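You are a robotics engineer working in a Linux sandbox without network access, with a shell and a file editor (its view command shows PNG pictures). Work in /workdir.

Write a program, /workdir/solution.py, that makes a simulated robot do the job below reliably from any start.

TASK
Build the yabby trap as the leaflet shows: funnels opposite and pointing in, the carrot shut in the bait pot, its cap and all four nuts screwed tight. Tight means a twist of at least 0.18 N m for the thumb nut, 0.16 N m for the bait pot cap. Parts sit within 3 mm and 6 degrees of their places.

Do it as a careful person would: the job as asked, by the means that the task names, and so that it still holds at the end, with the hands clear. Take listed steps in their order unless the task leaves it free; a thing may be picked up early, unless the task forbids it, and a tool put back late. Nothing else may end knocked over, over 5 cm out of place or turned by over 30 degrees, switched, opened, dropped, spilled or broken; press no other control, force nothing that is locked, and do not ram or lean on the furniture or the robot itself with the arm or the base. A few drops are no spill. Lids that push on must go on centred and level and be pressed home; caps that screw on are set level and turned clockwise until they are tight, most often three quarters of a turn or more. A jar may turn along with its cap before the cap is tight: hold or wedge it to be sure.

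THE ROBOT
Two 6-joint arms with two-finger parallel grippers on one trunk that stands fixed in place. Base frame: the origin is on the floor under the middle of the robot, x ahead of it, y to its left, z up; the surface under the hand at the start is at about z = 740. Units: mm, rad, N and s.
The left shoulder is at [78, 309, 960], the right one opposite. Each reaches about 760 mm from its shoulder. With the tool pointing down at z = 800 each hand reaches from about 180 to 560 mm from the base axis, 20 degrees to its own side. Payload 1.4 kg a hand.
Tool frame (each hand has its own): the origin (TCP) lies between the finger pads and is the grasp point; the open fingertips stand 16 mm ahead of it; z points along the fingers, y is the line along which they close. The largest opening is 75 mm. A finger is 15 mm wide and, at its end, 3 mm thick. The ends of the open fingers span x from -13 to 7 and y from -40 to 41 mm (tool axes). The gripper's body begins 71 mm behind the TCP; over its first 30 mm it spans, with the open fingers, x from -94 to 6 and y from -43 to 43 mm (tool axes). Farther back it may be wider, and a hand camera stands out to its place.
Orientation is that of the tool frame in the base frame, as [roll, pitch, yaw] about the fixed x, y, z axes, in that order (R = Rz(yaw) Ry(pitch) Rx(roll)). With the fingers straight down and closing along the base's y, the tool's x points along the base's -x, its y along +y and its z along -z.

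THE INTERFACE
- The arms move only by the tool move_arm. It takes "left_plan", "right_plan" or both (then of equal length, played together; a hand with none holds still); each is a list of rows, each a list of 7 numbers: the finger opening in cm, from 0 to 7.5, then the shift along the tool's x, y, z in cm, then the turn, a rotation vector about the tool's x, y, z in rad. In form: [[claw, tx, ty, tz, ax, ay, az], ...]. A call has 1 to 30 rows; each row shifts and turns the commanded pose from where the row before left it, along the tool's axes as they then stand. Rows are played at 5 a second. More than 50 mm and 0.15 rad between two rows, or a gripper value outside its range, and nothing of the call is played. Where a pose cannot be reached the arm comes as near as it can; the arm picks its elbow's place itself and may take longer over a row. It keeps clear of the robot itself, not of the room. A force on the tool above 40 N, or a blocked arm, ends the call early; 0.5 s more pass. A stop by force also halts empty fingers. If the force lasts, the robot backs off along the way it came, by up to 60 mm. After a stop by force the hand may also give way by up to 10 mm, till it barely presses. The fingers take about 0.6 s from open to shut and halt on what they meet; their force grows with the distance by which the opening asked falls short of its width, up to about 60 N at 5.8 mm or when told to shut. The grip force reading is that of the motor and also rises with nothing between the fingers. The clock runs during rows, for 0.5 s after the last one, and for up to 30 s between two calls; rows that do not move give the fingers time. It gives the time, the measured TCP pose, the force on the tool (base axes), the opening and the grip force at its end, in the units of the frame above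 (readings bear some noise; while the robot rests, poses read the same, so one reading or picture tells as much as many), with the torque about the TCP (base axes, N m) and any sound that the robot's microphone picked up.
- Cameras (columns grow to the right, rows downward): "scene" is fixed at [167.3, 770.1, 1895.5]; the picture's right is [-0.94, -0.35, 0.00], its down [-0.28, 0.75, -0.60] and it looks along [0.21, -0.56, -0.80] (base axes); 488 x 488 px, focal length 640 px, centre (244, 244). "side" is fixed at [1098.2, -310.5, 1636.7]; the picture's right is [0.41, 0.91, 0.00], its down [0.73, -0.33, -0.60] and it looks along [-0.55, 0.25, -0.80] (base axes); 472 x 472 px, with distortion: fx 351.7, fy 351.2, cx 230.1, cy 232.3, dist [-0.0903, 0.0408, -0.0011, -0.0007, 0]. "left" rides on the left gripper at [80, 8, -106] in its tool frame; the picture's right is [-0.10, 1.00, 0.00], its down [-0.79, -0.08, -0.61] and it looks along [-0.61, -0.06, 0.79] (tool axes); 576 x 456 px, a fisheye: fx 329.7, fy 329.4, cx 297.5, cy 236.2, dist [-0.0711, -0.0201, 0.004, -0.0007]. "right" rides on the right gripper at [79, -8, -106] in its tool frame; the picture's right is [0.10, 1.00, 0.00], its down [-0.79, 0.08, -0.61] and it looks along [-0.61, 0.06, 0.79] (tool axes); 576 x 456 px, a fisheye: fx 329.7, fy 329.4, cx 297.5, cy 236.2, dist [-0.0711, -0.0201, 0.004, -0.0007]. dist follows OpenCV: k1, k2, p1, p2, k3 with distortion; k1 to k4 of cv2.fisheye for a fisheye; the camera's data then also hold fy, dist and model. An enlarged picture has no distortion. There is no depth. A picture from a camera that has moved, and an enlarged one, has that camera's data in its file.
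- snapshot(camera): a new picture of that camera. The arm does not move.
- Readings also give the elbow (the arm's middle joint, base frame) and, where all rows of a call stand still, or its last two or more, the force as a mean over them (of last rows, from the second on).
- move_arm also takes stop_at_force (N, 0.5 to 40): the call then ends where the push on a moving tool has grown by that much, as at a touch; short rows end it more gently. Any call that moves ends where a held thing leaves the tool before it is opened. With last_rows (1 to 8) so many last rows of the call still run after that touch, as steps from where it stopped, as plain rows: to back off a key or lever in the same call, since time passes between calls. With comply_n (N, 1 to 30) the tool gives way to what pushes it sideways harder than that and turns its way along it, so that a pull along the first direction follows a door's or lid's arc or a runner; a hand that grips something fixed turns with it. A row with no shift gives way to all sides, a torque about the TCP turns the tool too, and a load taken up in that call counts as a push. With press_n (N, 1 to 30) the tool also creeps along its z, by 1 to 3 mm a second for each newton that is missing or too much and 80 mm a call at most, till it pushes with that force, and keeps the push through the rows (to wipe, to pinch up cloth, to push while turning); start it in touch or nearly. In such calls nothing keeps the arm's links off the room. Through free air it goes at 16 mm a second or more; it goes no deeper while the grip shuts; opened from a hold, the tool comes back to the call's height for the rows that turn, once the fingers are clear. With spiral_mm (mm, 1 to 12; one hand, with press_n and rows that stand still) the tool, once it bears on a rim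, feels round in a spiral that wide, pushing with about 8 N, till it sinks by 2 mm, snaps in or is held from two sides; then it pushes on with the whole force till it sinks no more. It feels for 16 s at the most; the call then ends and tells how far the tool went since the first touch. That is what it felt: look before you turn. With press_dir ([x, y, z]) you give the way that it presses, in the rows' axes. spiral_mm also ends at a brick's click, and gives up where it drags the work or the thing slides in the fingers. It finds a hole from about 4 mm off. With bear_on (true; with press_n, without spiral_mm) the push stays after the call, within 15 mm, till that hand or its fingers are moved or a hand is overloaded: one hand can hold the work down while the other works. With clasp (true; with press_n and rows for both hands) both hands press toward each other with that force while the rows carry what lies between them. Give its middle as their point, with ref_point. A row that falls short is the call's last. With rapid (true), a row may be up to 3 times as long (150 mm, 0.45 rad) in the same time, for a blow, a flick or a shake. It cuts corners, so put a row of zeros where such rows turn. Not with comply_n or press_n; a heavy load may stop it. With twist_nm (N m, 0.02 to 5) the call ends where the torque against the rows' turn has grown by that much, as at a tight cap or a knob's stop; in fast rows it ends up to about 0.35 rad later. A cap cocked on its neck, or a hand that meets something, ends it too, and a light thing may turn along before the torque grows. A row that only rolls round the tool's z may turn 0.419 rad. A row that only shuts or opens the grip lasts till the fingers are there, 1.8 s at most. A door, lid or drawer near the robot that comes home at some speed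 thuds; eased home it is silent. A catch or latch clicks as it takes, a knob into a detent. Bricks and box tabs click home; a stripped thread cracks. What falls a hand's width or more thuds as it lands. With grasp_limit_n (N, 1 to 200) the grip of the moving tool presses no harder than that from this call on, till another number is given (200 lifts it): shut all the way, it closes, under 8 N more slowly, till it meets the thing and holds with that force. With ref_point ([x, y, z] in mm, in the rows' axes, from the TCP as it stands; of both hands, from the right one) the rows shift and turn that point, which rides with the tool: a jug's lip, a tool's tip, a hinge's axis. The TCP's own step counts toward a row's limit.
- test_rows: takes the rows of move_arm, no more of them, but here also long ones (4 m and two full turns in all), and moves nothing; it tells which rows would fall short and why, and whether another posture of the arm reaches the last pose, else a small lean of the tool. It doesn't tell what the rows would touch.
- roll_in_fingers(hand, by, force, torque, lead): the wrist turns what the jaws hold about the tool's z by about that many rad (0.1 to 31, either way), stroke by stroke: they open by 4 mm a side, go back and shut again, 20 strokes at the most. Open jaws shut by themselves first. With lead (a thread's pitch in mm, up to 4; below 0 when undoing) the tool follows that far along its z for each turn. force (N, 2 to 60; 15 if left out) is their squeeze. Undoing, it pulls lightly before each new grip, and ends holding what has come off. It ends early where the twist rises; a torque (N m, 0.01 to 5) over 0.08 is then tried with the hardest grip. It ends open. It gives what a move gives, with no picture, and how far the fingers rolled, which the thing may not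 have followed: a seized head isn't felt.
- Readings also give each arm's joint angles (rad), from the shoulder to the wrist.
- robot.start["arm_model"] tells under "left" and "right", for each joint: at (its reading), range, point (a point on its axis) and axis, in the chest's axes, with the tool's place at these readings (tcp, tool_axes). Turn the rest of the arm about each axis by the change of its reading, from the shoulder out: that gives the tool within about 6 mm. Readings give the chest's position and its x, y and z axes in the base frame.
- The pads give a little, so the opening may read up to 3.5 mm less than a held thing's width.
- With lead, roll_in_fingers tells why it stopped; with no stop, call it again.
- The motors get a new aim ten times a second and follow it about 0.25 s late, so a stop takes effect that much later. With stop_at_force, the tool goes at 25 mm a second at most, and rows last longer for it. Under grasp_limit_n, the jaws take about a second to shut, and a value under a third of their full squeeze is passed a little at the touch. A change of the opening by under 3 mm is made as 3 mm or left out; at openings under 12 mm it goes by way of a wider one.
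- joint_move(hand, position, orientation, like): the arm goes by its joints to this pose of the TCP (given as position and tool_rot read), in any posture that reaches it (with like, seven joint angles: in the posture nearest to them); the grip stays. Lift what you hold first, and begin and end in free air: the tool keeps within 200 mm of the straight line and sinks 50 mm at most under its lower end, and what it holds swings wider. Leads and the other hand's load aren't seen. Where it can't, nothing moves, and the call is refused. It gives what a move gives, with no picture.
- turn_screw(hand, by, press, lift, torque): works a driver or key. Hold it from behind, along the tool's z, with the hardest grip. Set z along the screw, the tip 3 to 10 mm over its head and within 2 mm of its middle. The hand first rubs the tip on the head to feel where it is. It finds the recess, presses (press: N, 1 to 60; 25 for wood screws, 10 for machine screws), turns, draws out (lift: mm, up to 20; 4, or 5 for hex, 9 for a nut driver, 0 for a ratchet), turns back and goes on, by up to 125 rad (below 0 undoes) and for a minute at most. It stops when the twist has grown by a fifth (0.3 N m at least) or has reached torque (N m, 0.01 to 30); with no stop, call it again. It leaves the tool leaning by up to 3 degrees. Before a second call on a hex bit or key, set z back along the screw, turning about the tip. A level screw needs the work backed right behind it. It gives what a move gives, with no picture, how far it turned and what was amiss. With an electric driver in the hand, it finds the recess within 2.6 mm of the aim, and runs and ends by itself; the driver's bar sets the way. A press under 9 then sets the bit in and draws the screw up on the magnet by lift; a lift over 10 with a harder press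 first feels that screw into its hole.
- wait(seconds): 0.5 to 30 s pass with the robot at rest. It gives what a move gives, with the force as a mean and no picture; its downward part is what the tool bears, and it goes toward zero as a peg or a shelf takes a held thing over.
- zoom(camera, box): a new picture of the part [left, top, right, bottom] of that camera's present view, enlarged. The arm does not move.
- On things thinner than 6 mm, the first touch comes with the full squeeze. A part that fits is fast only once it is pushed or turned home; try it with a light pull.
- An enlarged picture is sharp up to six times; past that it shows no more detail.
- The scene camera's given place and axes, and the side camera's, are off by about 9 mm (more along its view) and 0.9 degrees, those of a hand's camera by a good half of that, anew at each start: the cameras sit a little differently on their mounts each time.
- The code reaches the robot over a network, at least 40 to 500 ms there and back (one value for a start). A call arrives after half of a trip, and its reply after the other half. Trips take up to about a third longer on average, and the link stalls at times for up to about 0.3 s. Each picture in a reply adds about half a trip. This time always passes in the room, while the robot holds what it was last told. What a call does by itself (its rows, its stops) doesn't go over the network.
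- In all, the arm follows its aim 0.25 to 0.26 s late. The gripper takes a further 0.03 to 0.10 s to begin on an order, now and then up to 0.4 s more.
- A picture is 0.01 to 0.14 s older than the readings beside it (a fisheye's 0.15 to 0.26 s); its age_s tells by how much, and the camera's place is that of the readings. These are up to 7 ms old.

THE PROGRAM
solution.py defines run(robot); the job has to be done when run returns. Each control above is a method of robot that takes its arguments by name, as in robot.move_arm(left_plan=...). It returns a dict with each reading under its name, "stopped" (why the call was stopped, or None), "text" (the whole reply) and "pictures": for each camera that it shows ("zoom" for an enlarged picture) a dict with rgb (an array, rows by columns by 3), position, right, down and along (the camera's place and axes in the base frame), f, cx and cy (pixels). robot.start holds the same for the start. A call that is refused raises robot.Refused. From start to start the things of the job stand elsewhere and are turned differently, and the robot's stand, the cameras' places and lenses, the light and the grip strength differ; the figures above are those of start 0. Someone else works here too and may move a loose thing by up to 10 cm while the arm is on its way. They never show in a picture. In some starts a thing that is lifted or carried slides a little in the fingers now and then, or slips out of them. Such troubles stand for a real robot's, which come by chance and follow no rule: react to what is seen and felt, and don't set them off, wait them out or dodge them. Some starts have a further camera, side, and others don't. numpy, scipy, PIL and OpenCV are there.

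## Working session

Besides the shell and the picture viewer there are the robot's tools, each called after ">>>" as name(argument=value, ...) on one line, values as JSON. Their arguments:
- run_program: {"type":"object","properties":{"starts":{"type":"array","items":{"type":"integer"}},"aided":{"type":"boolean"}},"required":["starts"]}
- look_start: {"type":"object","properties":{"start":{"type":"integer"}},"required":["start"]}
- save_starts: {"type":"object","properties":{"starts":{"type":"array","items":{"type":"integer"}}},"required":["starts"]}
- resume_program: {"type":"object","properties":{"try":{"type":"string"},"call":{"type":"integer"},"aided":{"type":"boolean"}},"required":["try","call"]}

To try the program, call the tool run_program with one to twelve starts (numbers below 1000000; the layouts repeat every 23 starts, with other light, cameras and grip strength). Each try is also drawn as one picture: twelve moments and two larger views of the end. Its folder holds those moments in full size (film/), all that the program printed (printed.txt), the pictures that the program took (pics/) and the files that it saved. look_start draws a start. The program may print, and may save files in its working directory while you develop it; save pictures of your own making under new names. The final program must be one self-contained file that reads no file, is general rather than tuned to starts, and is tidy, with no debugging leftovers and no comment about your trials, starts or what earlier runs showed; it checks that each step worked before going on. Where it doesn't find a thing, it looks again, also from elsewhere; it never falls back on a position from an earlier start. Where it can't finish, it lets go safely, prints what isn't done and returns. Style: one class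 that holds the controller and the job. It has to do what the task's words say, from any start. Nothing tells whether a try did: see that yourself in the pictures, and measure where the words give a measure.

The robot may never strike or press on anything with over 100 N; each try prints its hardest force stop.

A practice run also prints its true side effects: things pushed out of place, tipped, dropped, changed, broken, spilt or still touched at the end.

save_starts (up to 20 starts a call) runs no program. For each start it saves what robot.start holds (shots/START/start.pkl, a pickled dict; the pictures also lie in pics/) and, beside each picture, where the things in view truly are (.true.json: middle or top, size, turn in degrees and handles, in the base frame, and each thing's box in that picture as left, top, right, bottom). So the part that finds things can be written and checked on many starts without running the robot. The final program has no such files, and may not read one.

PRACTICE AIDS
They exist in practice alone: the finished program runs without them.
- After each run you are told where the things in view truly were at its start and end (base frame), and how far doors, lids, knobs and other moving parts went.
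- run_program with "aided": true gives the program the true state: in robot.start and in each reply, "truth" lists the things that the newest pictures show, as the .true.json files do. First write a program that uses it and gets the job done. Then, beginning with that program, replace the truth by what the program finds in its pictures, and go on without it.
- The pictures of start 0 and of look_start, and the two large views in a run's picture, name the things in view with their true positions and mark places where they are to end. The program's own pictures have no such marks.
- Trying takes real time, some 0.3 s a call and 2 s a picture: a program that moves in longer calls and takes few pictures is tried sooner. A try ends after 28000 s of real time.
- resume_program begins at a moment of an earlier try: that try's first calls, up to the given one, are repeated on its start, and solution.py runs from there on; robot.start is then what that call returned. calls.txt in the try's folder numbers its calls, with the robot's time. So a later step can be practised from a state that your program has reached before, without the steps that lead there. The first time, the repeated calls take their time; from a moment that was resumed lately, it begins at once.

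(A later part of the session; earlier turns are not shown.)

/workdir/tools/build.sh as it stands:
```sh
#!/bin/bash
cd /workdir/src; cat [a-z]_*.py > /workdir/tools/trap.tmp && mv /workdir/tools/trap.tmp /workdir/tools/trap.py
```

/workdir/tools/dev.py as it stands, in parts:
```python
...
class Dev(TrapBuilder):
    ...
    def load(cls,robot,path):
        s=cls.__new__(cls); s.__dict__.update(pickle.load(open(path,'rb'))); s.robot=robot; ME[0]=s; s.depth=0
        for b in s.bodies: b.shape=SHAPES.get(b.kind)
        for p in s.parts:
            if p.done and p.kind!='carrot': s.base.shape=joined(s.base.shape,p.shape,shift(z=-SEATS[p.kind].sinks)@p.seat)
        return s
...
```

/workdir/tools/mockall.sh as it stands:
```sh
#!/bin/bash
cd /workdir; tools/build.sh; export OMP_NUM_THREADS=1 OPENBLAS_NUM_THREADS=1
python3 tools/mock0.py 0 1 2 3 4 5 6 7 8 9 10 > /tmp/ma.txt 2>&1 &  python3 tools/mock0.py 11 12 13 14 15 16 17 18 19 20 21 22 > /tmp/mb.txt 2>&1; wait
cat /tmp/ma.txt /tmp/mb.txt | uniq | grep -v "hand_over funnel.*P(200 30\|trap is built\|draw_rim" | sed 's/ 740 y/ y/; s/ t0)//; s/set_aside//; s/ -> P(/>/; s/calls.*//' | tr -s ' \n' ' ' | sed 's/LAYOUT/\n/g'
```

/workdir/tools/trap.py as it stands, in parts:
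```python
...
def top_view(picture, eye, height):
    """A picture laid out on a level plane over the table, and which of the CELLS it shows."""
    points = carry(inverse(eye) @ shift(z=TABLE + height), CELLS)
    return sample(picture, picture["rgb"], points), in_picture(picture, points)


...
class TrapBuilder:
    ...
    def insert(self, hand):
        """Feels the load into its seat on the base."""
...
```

View /workdir/v/z.png

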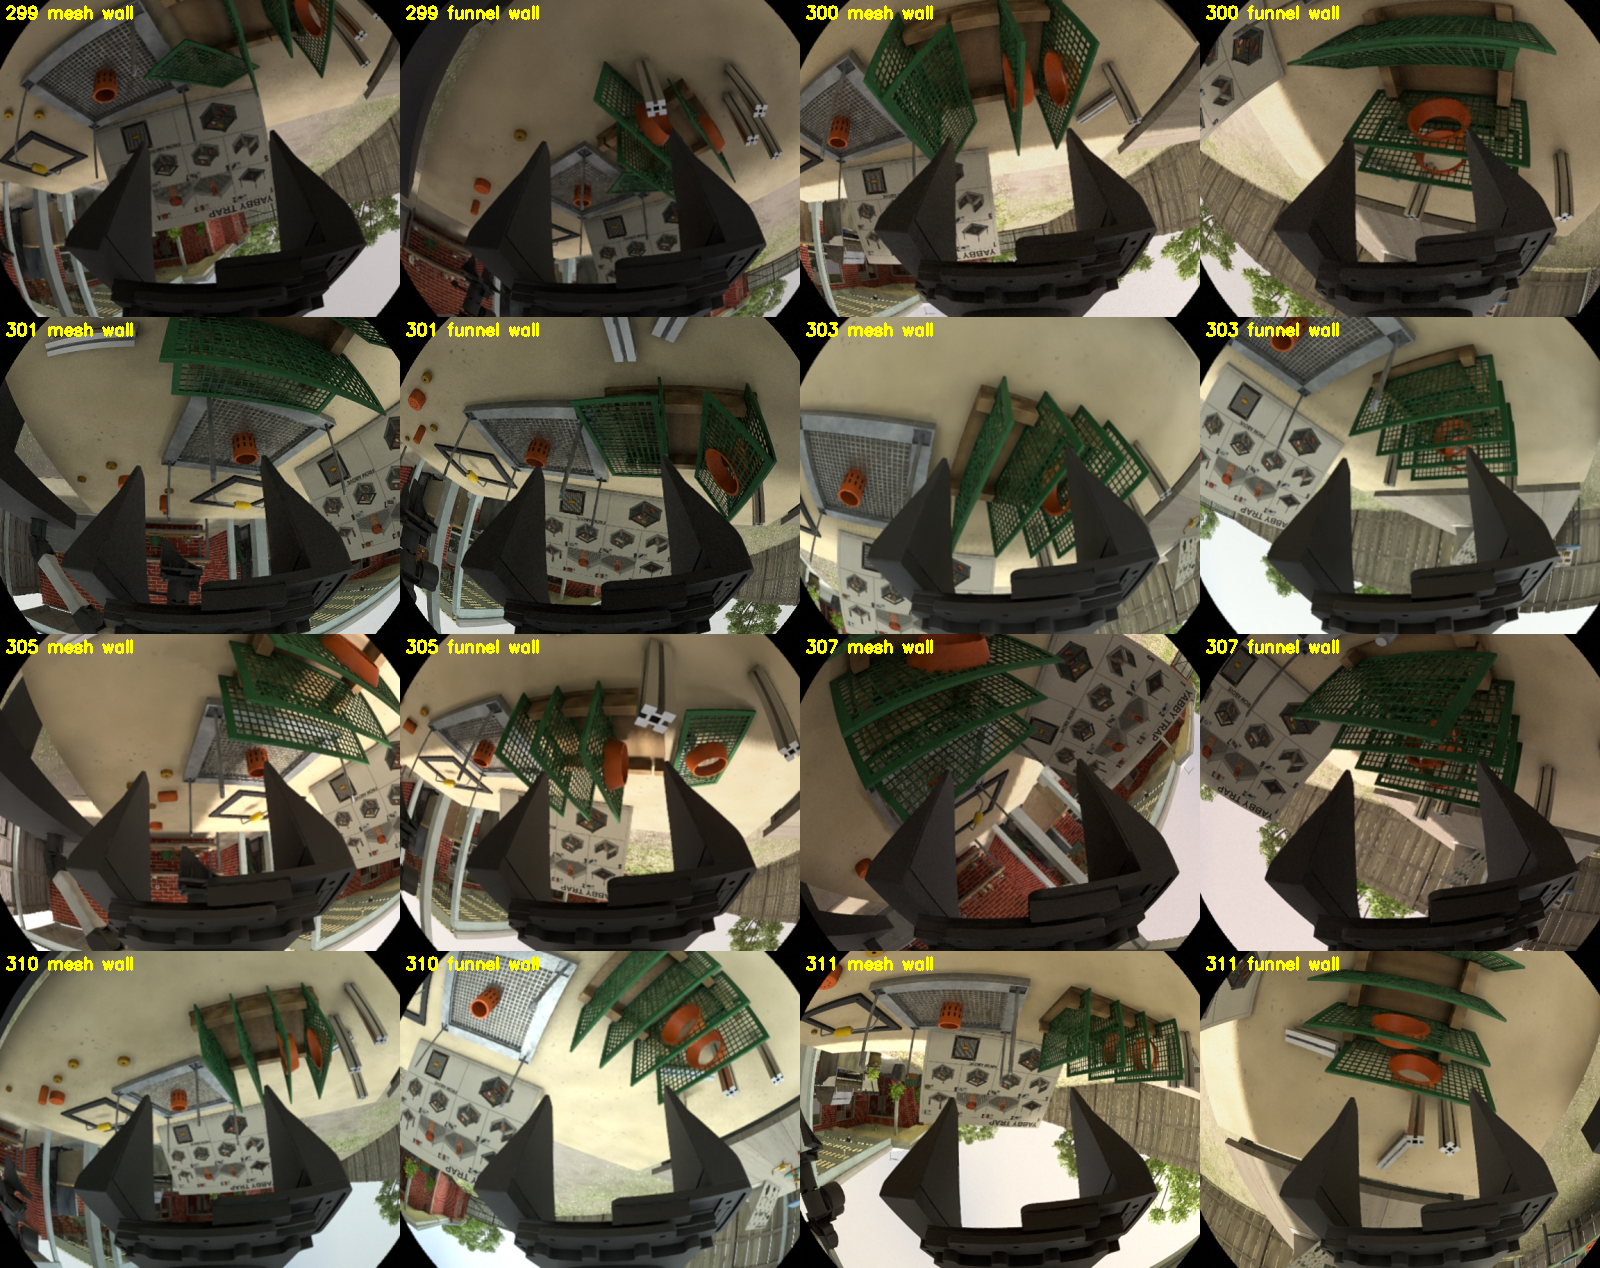

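```bash
cd /workdir; cat tools/mock0.py; sed -n 1,60p tools/mock.py 2>/dev/null
```

```text
"""kinematic stand-in: runs the job's planning on the layouts"""
import sys,pickle,json; sys.path.insert(0,'/workdir/tools')
from dev import *
def truth_of(n):
    T=[]
    for c in ('scene','side','left','right'):
        try:
            for t in json.load(open(f'/workdir/shots/{n}/pics/000_{c}.true.json'))['things']:
                if not any(u['name']==t['name'] and u['centre']==t['centre'] for u in T): T.append(t)
        except FileNotFoundError: pass
    return T
class Mock:
    class Refused(Exception): pass
    def __init__(s,n):
        s.n=n; s.start=pickle.load(open(f'/workdir/shots/{n}/start.pkl','rb'))
        s.start['truth']=truth_of(n); s.r=dict(s.start); s.P={}; s.strokes=0
        for h in SIDE:
            r,p,y=s.r[h+'_tool_rot']; s.P[h]=shift(*s.r[h+'_position'])@spin(2,y)@spin(1,p)@spin(0,r)
        s.mount={h:inverse(s.P[h])@camera_pose(s.start['pictures'][h]) for h in SIDE}; s.r['text']=''
    def rep(s):
        for h in SIDE:
            a=s.P[h]; s.r[h+'_position']=a[:3,3].tolist(); s.r[h+'_tool_rot']=[math.atan2(a[2,1],a[2,2]),-math.asin(a[2,0]),heading(a)]
        s.r['stopped']=None; return dict(s.r)
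    def move_arm(s,left_plan=None,right_plan=None,**k):
        for h,pl in (('left',left_plan),('right',right_plan)):
            for r in pl or []:
                m=3 if k.get('rapid') else 1
                assert length(r[1:4])<5*m and length(r[4:])<.15*m and 0<=r[0]<=7.5,r
                s.P[h]=s.P[h]@motion(np.r_[r[4:],np.array(r[1:4])*10]); s.r[h+'_finger_gap']=r[0]*10 or ME[0].arms[h].hold.width; s.r['time']+=.2
        s.r['time']+=.5; r=s.rep()
        if 'twist_nm' in k:
            s.strokes+=1
            if s.strokes%3==0: r['stopped']='twist'
        return r
    def joint_move(s,hand,position,orientation,**k):
        s.P[hand]=shift(*position)@spin(2,orientation[2])@spin(1,orientation[1])@spin(0,orientation[0]); return s.rep()
    def wait(s,**k): return s.rep()
    def snapshot(s,camera):
        p=dict(s.start['pictures'].get(camera,s.start['pictures']['scene']))
        if camera in SIDE:
            C=s.P[camera]@s.mount[camera]; p.update(position=C[:3,3],right=C[:3,0],down=C[:3,1],along=C[:3,2])
        return dict(pictures={camera:p})
    def zoom(s,camera,box): return dict(pictures=dict(zoom=s.snapshot(camera)['pictures'][camera]))
trap.FRICTION_LAG[:]=0
class M(Dev):
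    dump=False; saving=False; jitter=0
    def measure(s,picture,body,least=.45): return True
    def recheck(s): pass
    def track(s,*a): return True
    def stands_twist(s,hand,t): return True
    def height_over_seat(s,part): return 0
    def lower(s,hand,goal): s.slide(hand,s.holding_at(hand,goal))
    def wiggle(s,hand,goal,radius,swing=0,harder=0,turn=0,**k):
        if turn: s.turn(hand,goal,inverse(s.arms[hand].load.local),(0,turn)); return
        s.slide(hand,s.holding_at(hand,shift(z=0 if harder or s.arms[hand].load.kind=='cap' else -8)@goal)); return s.misses(s.arms[hand].load,goal)
    def holding(s,hand,joints): return np.zeros(6)
    def follow(s,hand,path,*a,**k):
        if not k.get('free',True) and (s.arms[hand].load is None or s.arms[hand].load.seat is None or s.arms[hand].load.kind=='cap'): k['push']=0
        m=np.minimum(np.array(path)-LOWEST,HIGHEST-np.array(path)).min()
        if m<-.02: s.log('LIMIT %.2f'%m); print('  limit %.2f'%m,[f.name for f in traceback.extract_stack()[-7:-1] if f.name!='method'])
        return super().follow(hand,path,*a,**k)
    def survey(s):
        T=s.robot.start['truth']; w=[t for t in T if t['name']=='mesh wall']; f=[t for t in T if t['name']=='funnel wall']
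        yaw=np.radians(w[0]['yaw']); w.sort(key=lambda t:-length(np.subtract(t['centre'],f[0]['centre'])))
        s.rebase(s.rack,None,on_table(*w[0]['centre'][:2],yaw)@shift(0,81),np.ones(6)*1e-3); s.rack.known=True; s.fill_rack()
        p=dict(s.robot.start['pictures']['scene']); s.views=[(p,camera_pose(p))]; s.find_leaflet()
        for t in T:
            k=KIND.get(t['name'])
            if k is None or 'wall' in k: continue
            p=s.missing(k)[0]; yaw=np.radians(t['yaw']); yaw=wrap(yaw,PI/2) if k=='base' else yaw
            s.rebase(p,None,on_table(*t['centre'][:2],yaw),np.ones(6)*1e-3); p.known=True
        x,y=CELLS[...,0],CELLS[...,1]
        trap.bare_table=lambda *a:((np.minimum(np.minimum(x-185,np.minimum(y+(490 if s.robot.n%23 in(3,9) else 590),700-y)),700-x) if s.robot.n%23!=22 else np.minimum(np.minimum((x+y-183)/1.414,(1150-x-y)),970-x+y))>0,x>-999)
        s.table_depth=table_depth([(0,0)]*2,np.vstack([s.outline(p) for p in s.parts if p is not s.leaflet]))
for name in ('set_aside','draw_rim_nearer','haul'):
    def f(s,*a,name=name,**k):
        b=brief(a[0]); r=getattr(Dev,name)(s,*a,**k); print('  ',name,b,'->',brief(s.pose(a[0])),r if r is False else ''); return r
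    f.__name__=name; setattr(M,name,f)
if __name__=='__main__':
    for n in sys.argv[1:]:
        os.makedirs('/tmp/mock'+n,exist_ok=True); os.chdir('/tmp/mock'+n); LOG[0]=None
        print('LAYOUT',n); t=time.time(); s=M(Mock(int(n)))
        try: s.build()
        except Exception: traceback.print_exc(file=sys.stdout)
        print('  calls',s.ncall,'sim %.0f cpu %.0f'%(s.reply['time'],time.time()-t),flush=True)
```

```bash
cd /workdir; sed -i 's/table_depth(\[(0,0)\]\*2/table_depth([(0,0)]*6/' tools/mock0.py; (tools/mockall.sh > /tmp/mockall.out 2>&1 &); sleep 3; cat tools/ed.py; cat > /tmp/x1.py <<'E'
import sys,glob; sys.path.insert(0,'/workdir/tools')
from dev import *
ims=[]
for r in sorted(glob.glob('/workdir/runs/042_*')):
    d=pickle.load(open(r+'/drops.pkl','rb'))
    sh=[s for s in d['shots'] if s[0]=='post' or s[0] is None and s[2]['camera']=='scene']
    for s in sh[:1]+sh[2:3]+sh[-1:]:
        rgb,seen=top_view(s[2],s[3],14); rgb=rgb*seen[...,None]
        im=np.ascontiguousarray(rgb[100:320,330:540][::-1,::-1]); im=cv2.resize(im,None,fx=1.25,fy=1.25); cv2.putText(im,r[-3:],(5,18),0,.55,(255,255,0),2); ims.append(im)
c=6
while len(ims)%c: ims.append(ims[0]*0)
cv2.imwrite('/workdir/v/z.png',np.vstack([np.hstack(ims[i:i+c]) for i in range(0,len(ims),c)])[...,::-1])
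E
python3 /tmp/x1.py
```

```text
def edit(path,*pairs):
    p='/workdir/src/'+path if '/' not in path else path; s=open(p).read()
    for a,b in zip(pairs[::2],pairs[1::2]):
        assert s.count(a)==1,(path,s.count(a),a)
        s=s.replace(a,b)
    open(p,'w').write(s)
```

View /workdir/v/z.png

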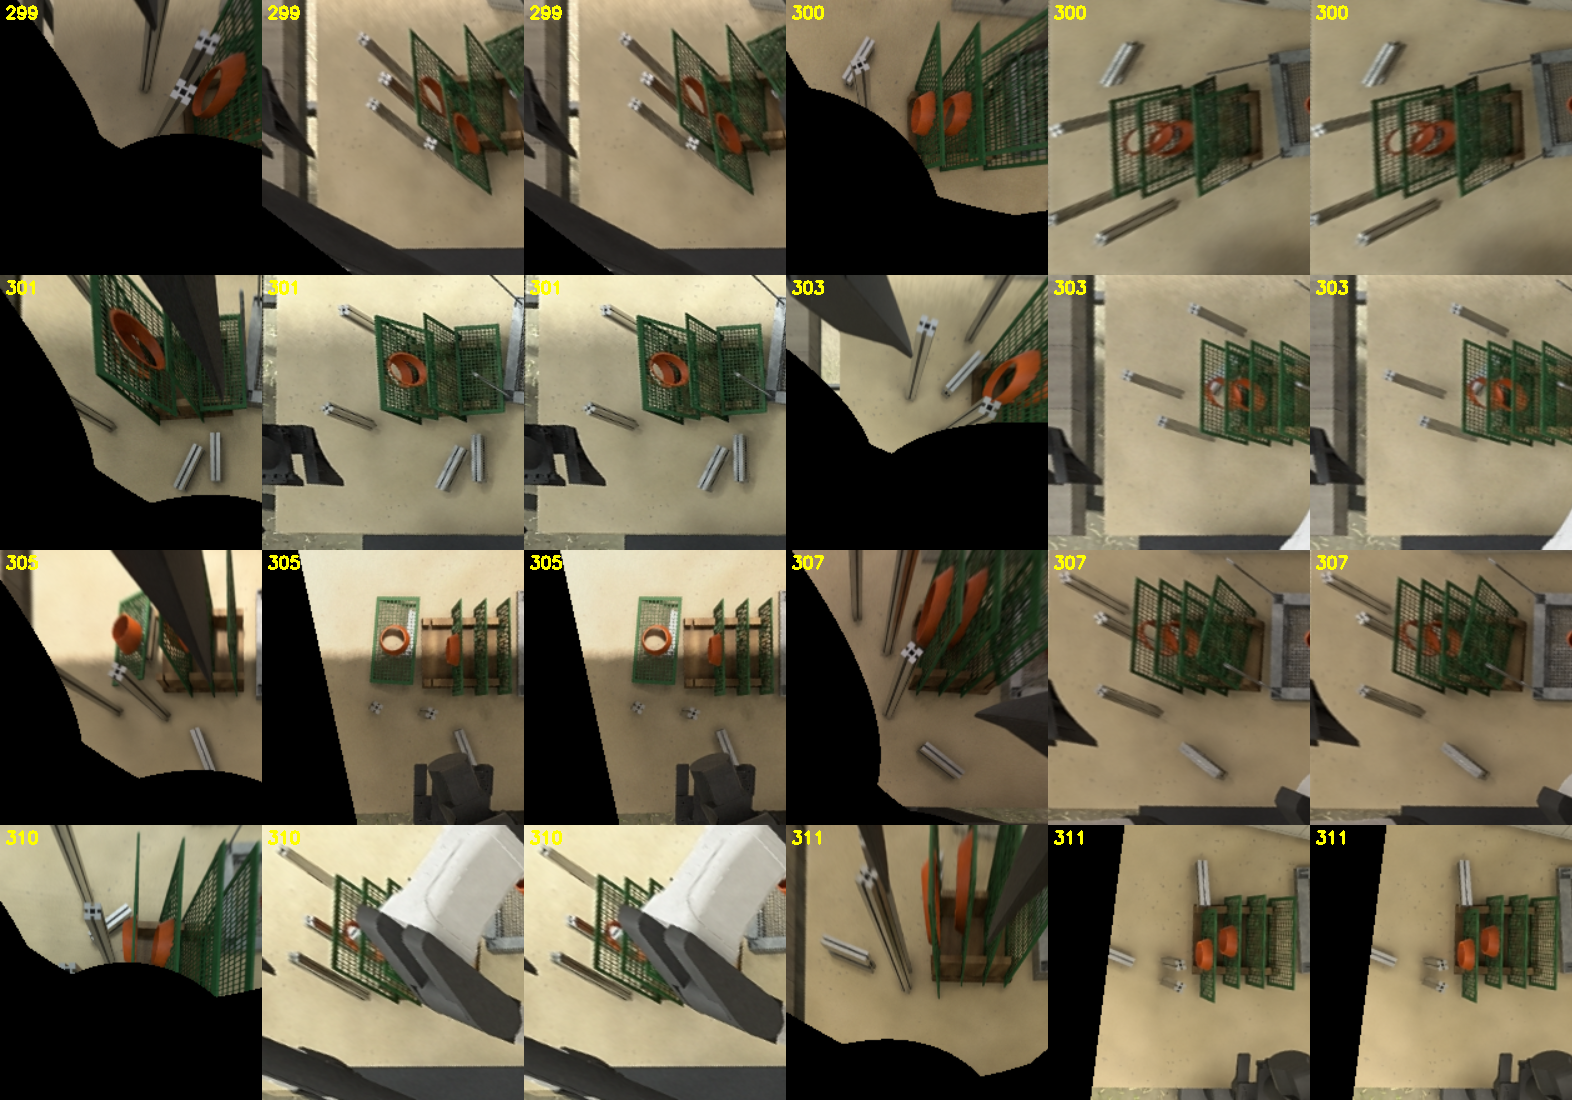

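```bash
cd /workdir; grep -l "cap has toppled" runs/*/printed.txt; f=$(grep -l "cap has toppled" runs/*/printed.txt | head -1); cat $f | head -12; grep -n "SETBACK\|STOPPED\|confirm" $(dirname $f)/log.txt | tail -22 | cut -c1-170; cat /tmp/t9.py
```

```text
runs/041_start330/printed.txt
Setback: the post is nowhere to be seen.
Setback: the fingers missed the cap.
Setback: the cap is not seen in its seat.
Setback: the fingers missed the cap.
Setback: the cap is not seen in its seat.
Setback: the cap has toppled where it cannot be righted.
Setback: the cap has toppled where it cannot be righted.
Setback: the cap has toppled where it cannot be righted.
Setback: the cap has toppled where it cannot be righted.
Stopped because the cap has toppled where it cannot be righted. Not done: rim, cap, nut, nut, nut, nut, post, post, post, post, mesh wall, mesh wall, funnel wall, funnel wall.
521 calls 936 s; cpu 133
1272: 497  896     > confirm left cap@322,4 318.00 -835.00 0.00
1286: 498  896     < confirm False 
1293: 503  909     > confirm left cap@322,4 396.91 -7.81 0.00
1307: 504  909     < confirm False 
1318: 510  921     > confirm side cap@322,4 278.31 57.04 0.00
1332: 511  921     < confirm True 
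1362: 513  921     < turn_over SETBACK the cap has toppled where it cannot be righted
1363: 513  921    < recheck SETBACK the cap has toppled where it cannot be righted
1364: 513  921   < fetch SETBACK the cap has toppled where it cannot be righted
1365: 513  921  < mount SETBACK the cap has toppled where it cannot be righted
1395: 515  921     < turn_over SETBACK the cap has toppled where it cannot be righted
1396: 515  921    < recheck SETBACK the cap has toppled where it cannot be righted
1397: 515  921   < fetch SETBACK the cap has toppled where it cannot be righted
1398: 515  921  < mount SETBACK the cap has toppled where it cannot be righted
1428: 517  921     < turn_over SETBACK the cap has toppled where it cannot be righted
1429: 517  921    < recheck SETBACK the cap has toppled where it cannot be righted
1430: 517  921   < fetch SETBACK the cap has toppled where it cannot be righted
1431: 517  921  < mount SETBACK the cap has toppled where it cannot be righted
1461: 519  921     < turn_over SETBACK the cap has toppled where it cannot be righted
1462: 519  921    < recheck SETBACK the cap has toppled where it cannot be righted
1463: 519  921   < fetch SETBACK the cap has toppled where it cannot be righted
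1464: 519  921  < mount SETBACK the cap has toppled where it cannot be righted
import sys; sys.path.insert(0,'/workdir/tools')
from mock0 import *
os.chdir('/tmp')
for n in (0,5):
  for kind,tilt in (('nut',PI/2),('nut',PI),('cap',PI/2),('cap',PI),('carrot',PI/2),('post',PI/2)):
    out=[]
    for (x,y) in ((330,-250),(450,-130),(560,-560)):
      for yaw in ((0,1.2,2.4,3.6,4.8) if tilt<2 else (0,)):
        s=M(Mock(n)); s.survey(); p=[q for q in s.parts if q.kind==kind][0]
        for q in s.parts:
            if q is not p and q.parent is None and q.kind in ROUND and length(q.local[:2,3]-[x,y])<90: q.local=shift(1000)@q.local
        p.local=on_table(x,y,yaw)@tilted(kind,tilt); t=time.time()
        try: s.turn_over(p); out.append('%.0f'%np.degrees(np.arccos(np.clip(s.pose(p)[2,2],-1,1))))
        except Setback as e: out.append('X' if 'toppled' in str(e) else str(e))
      out.append('|')
    print(n,kind,round(tilt,1),*out,'%.1f s'%(time.time()-t),flush=True)
```

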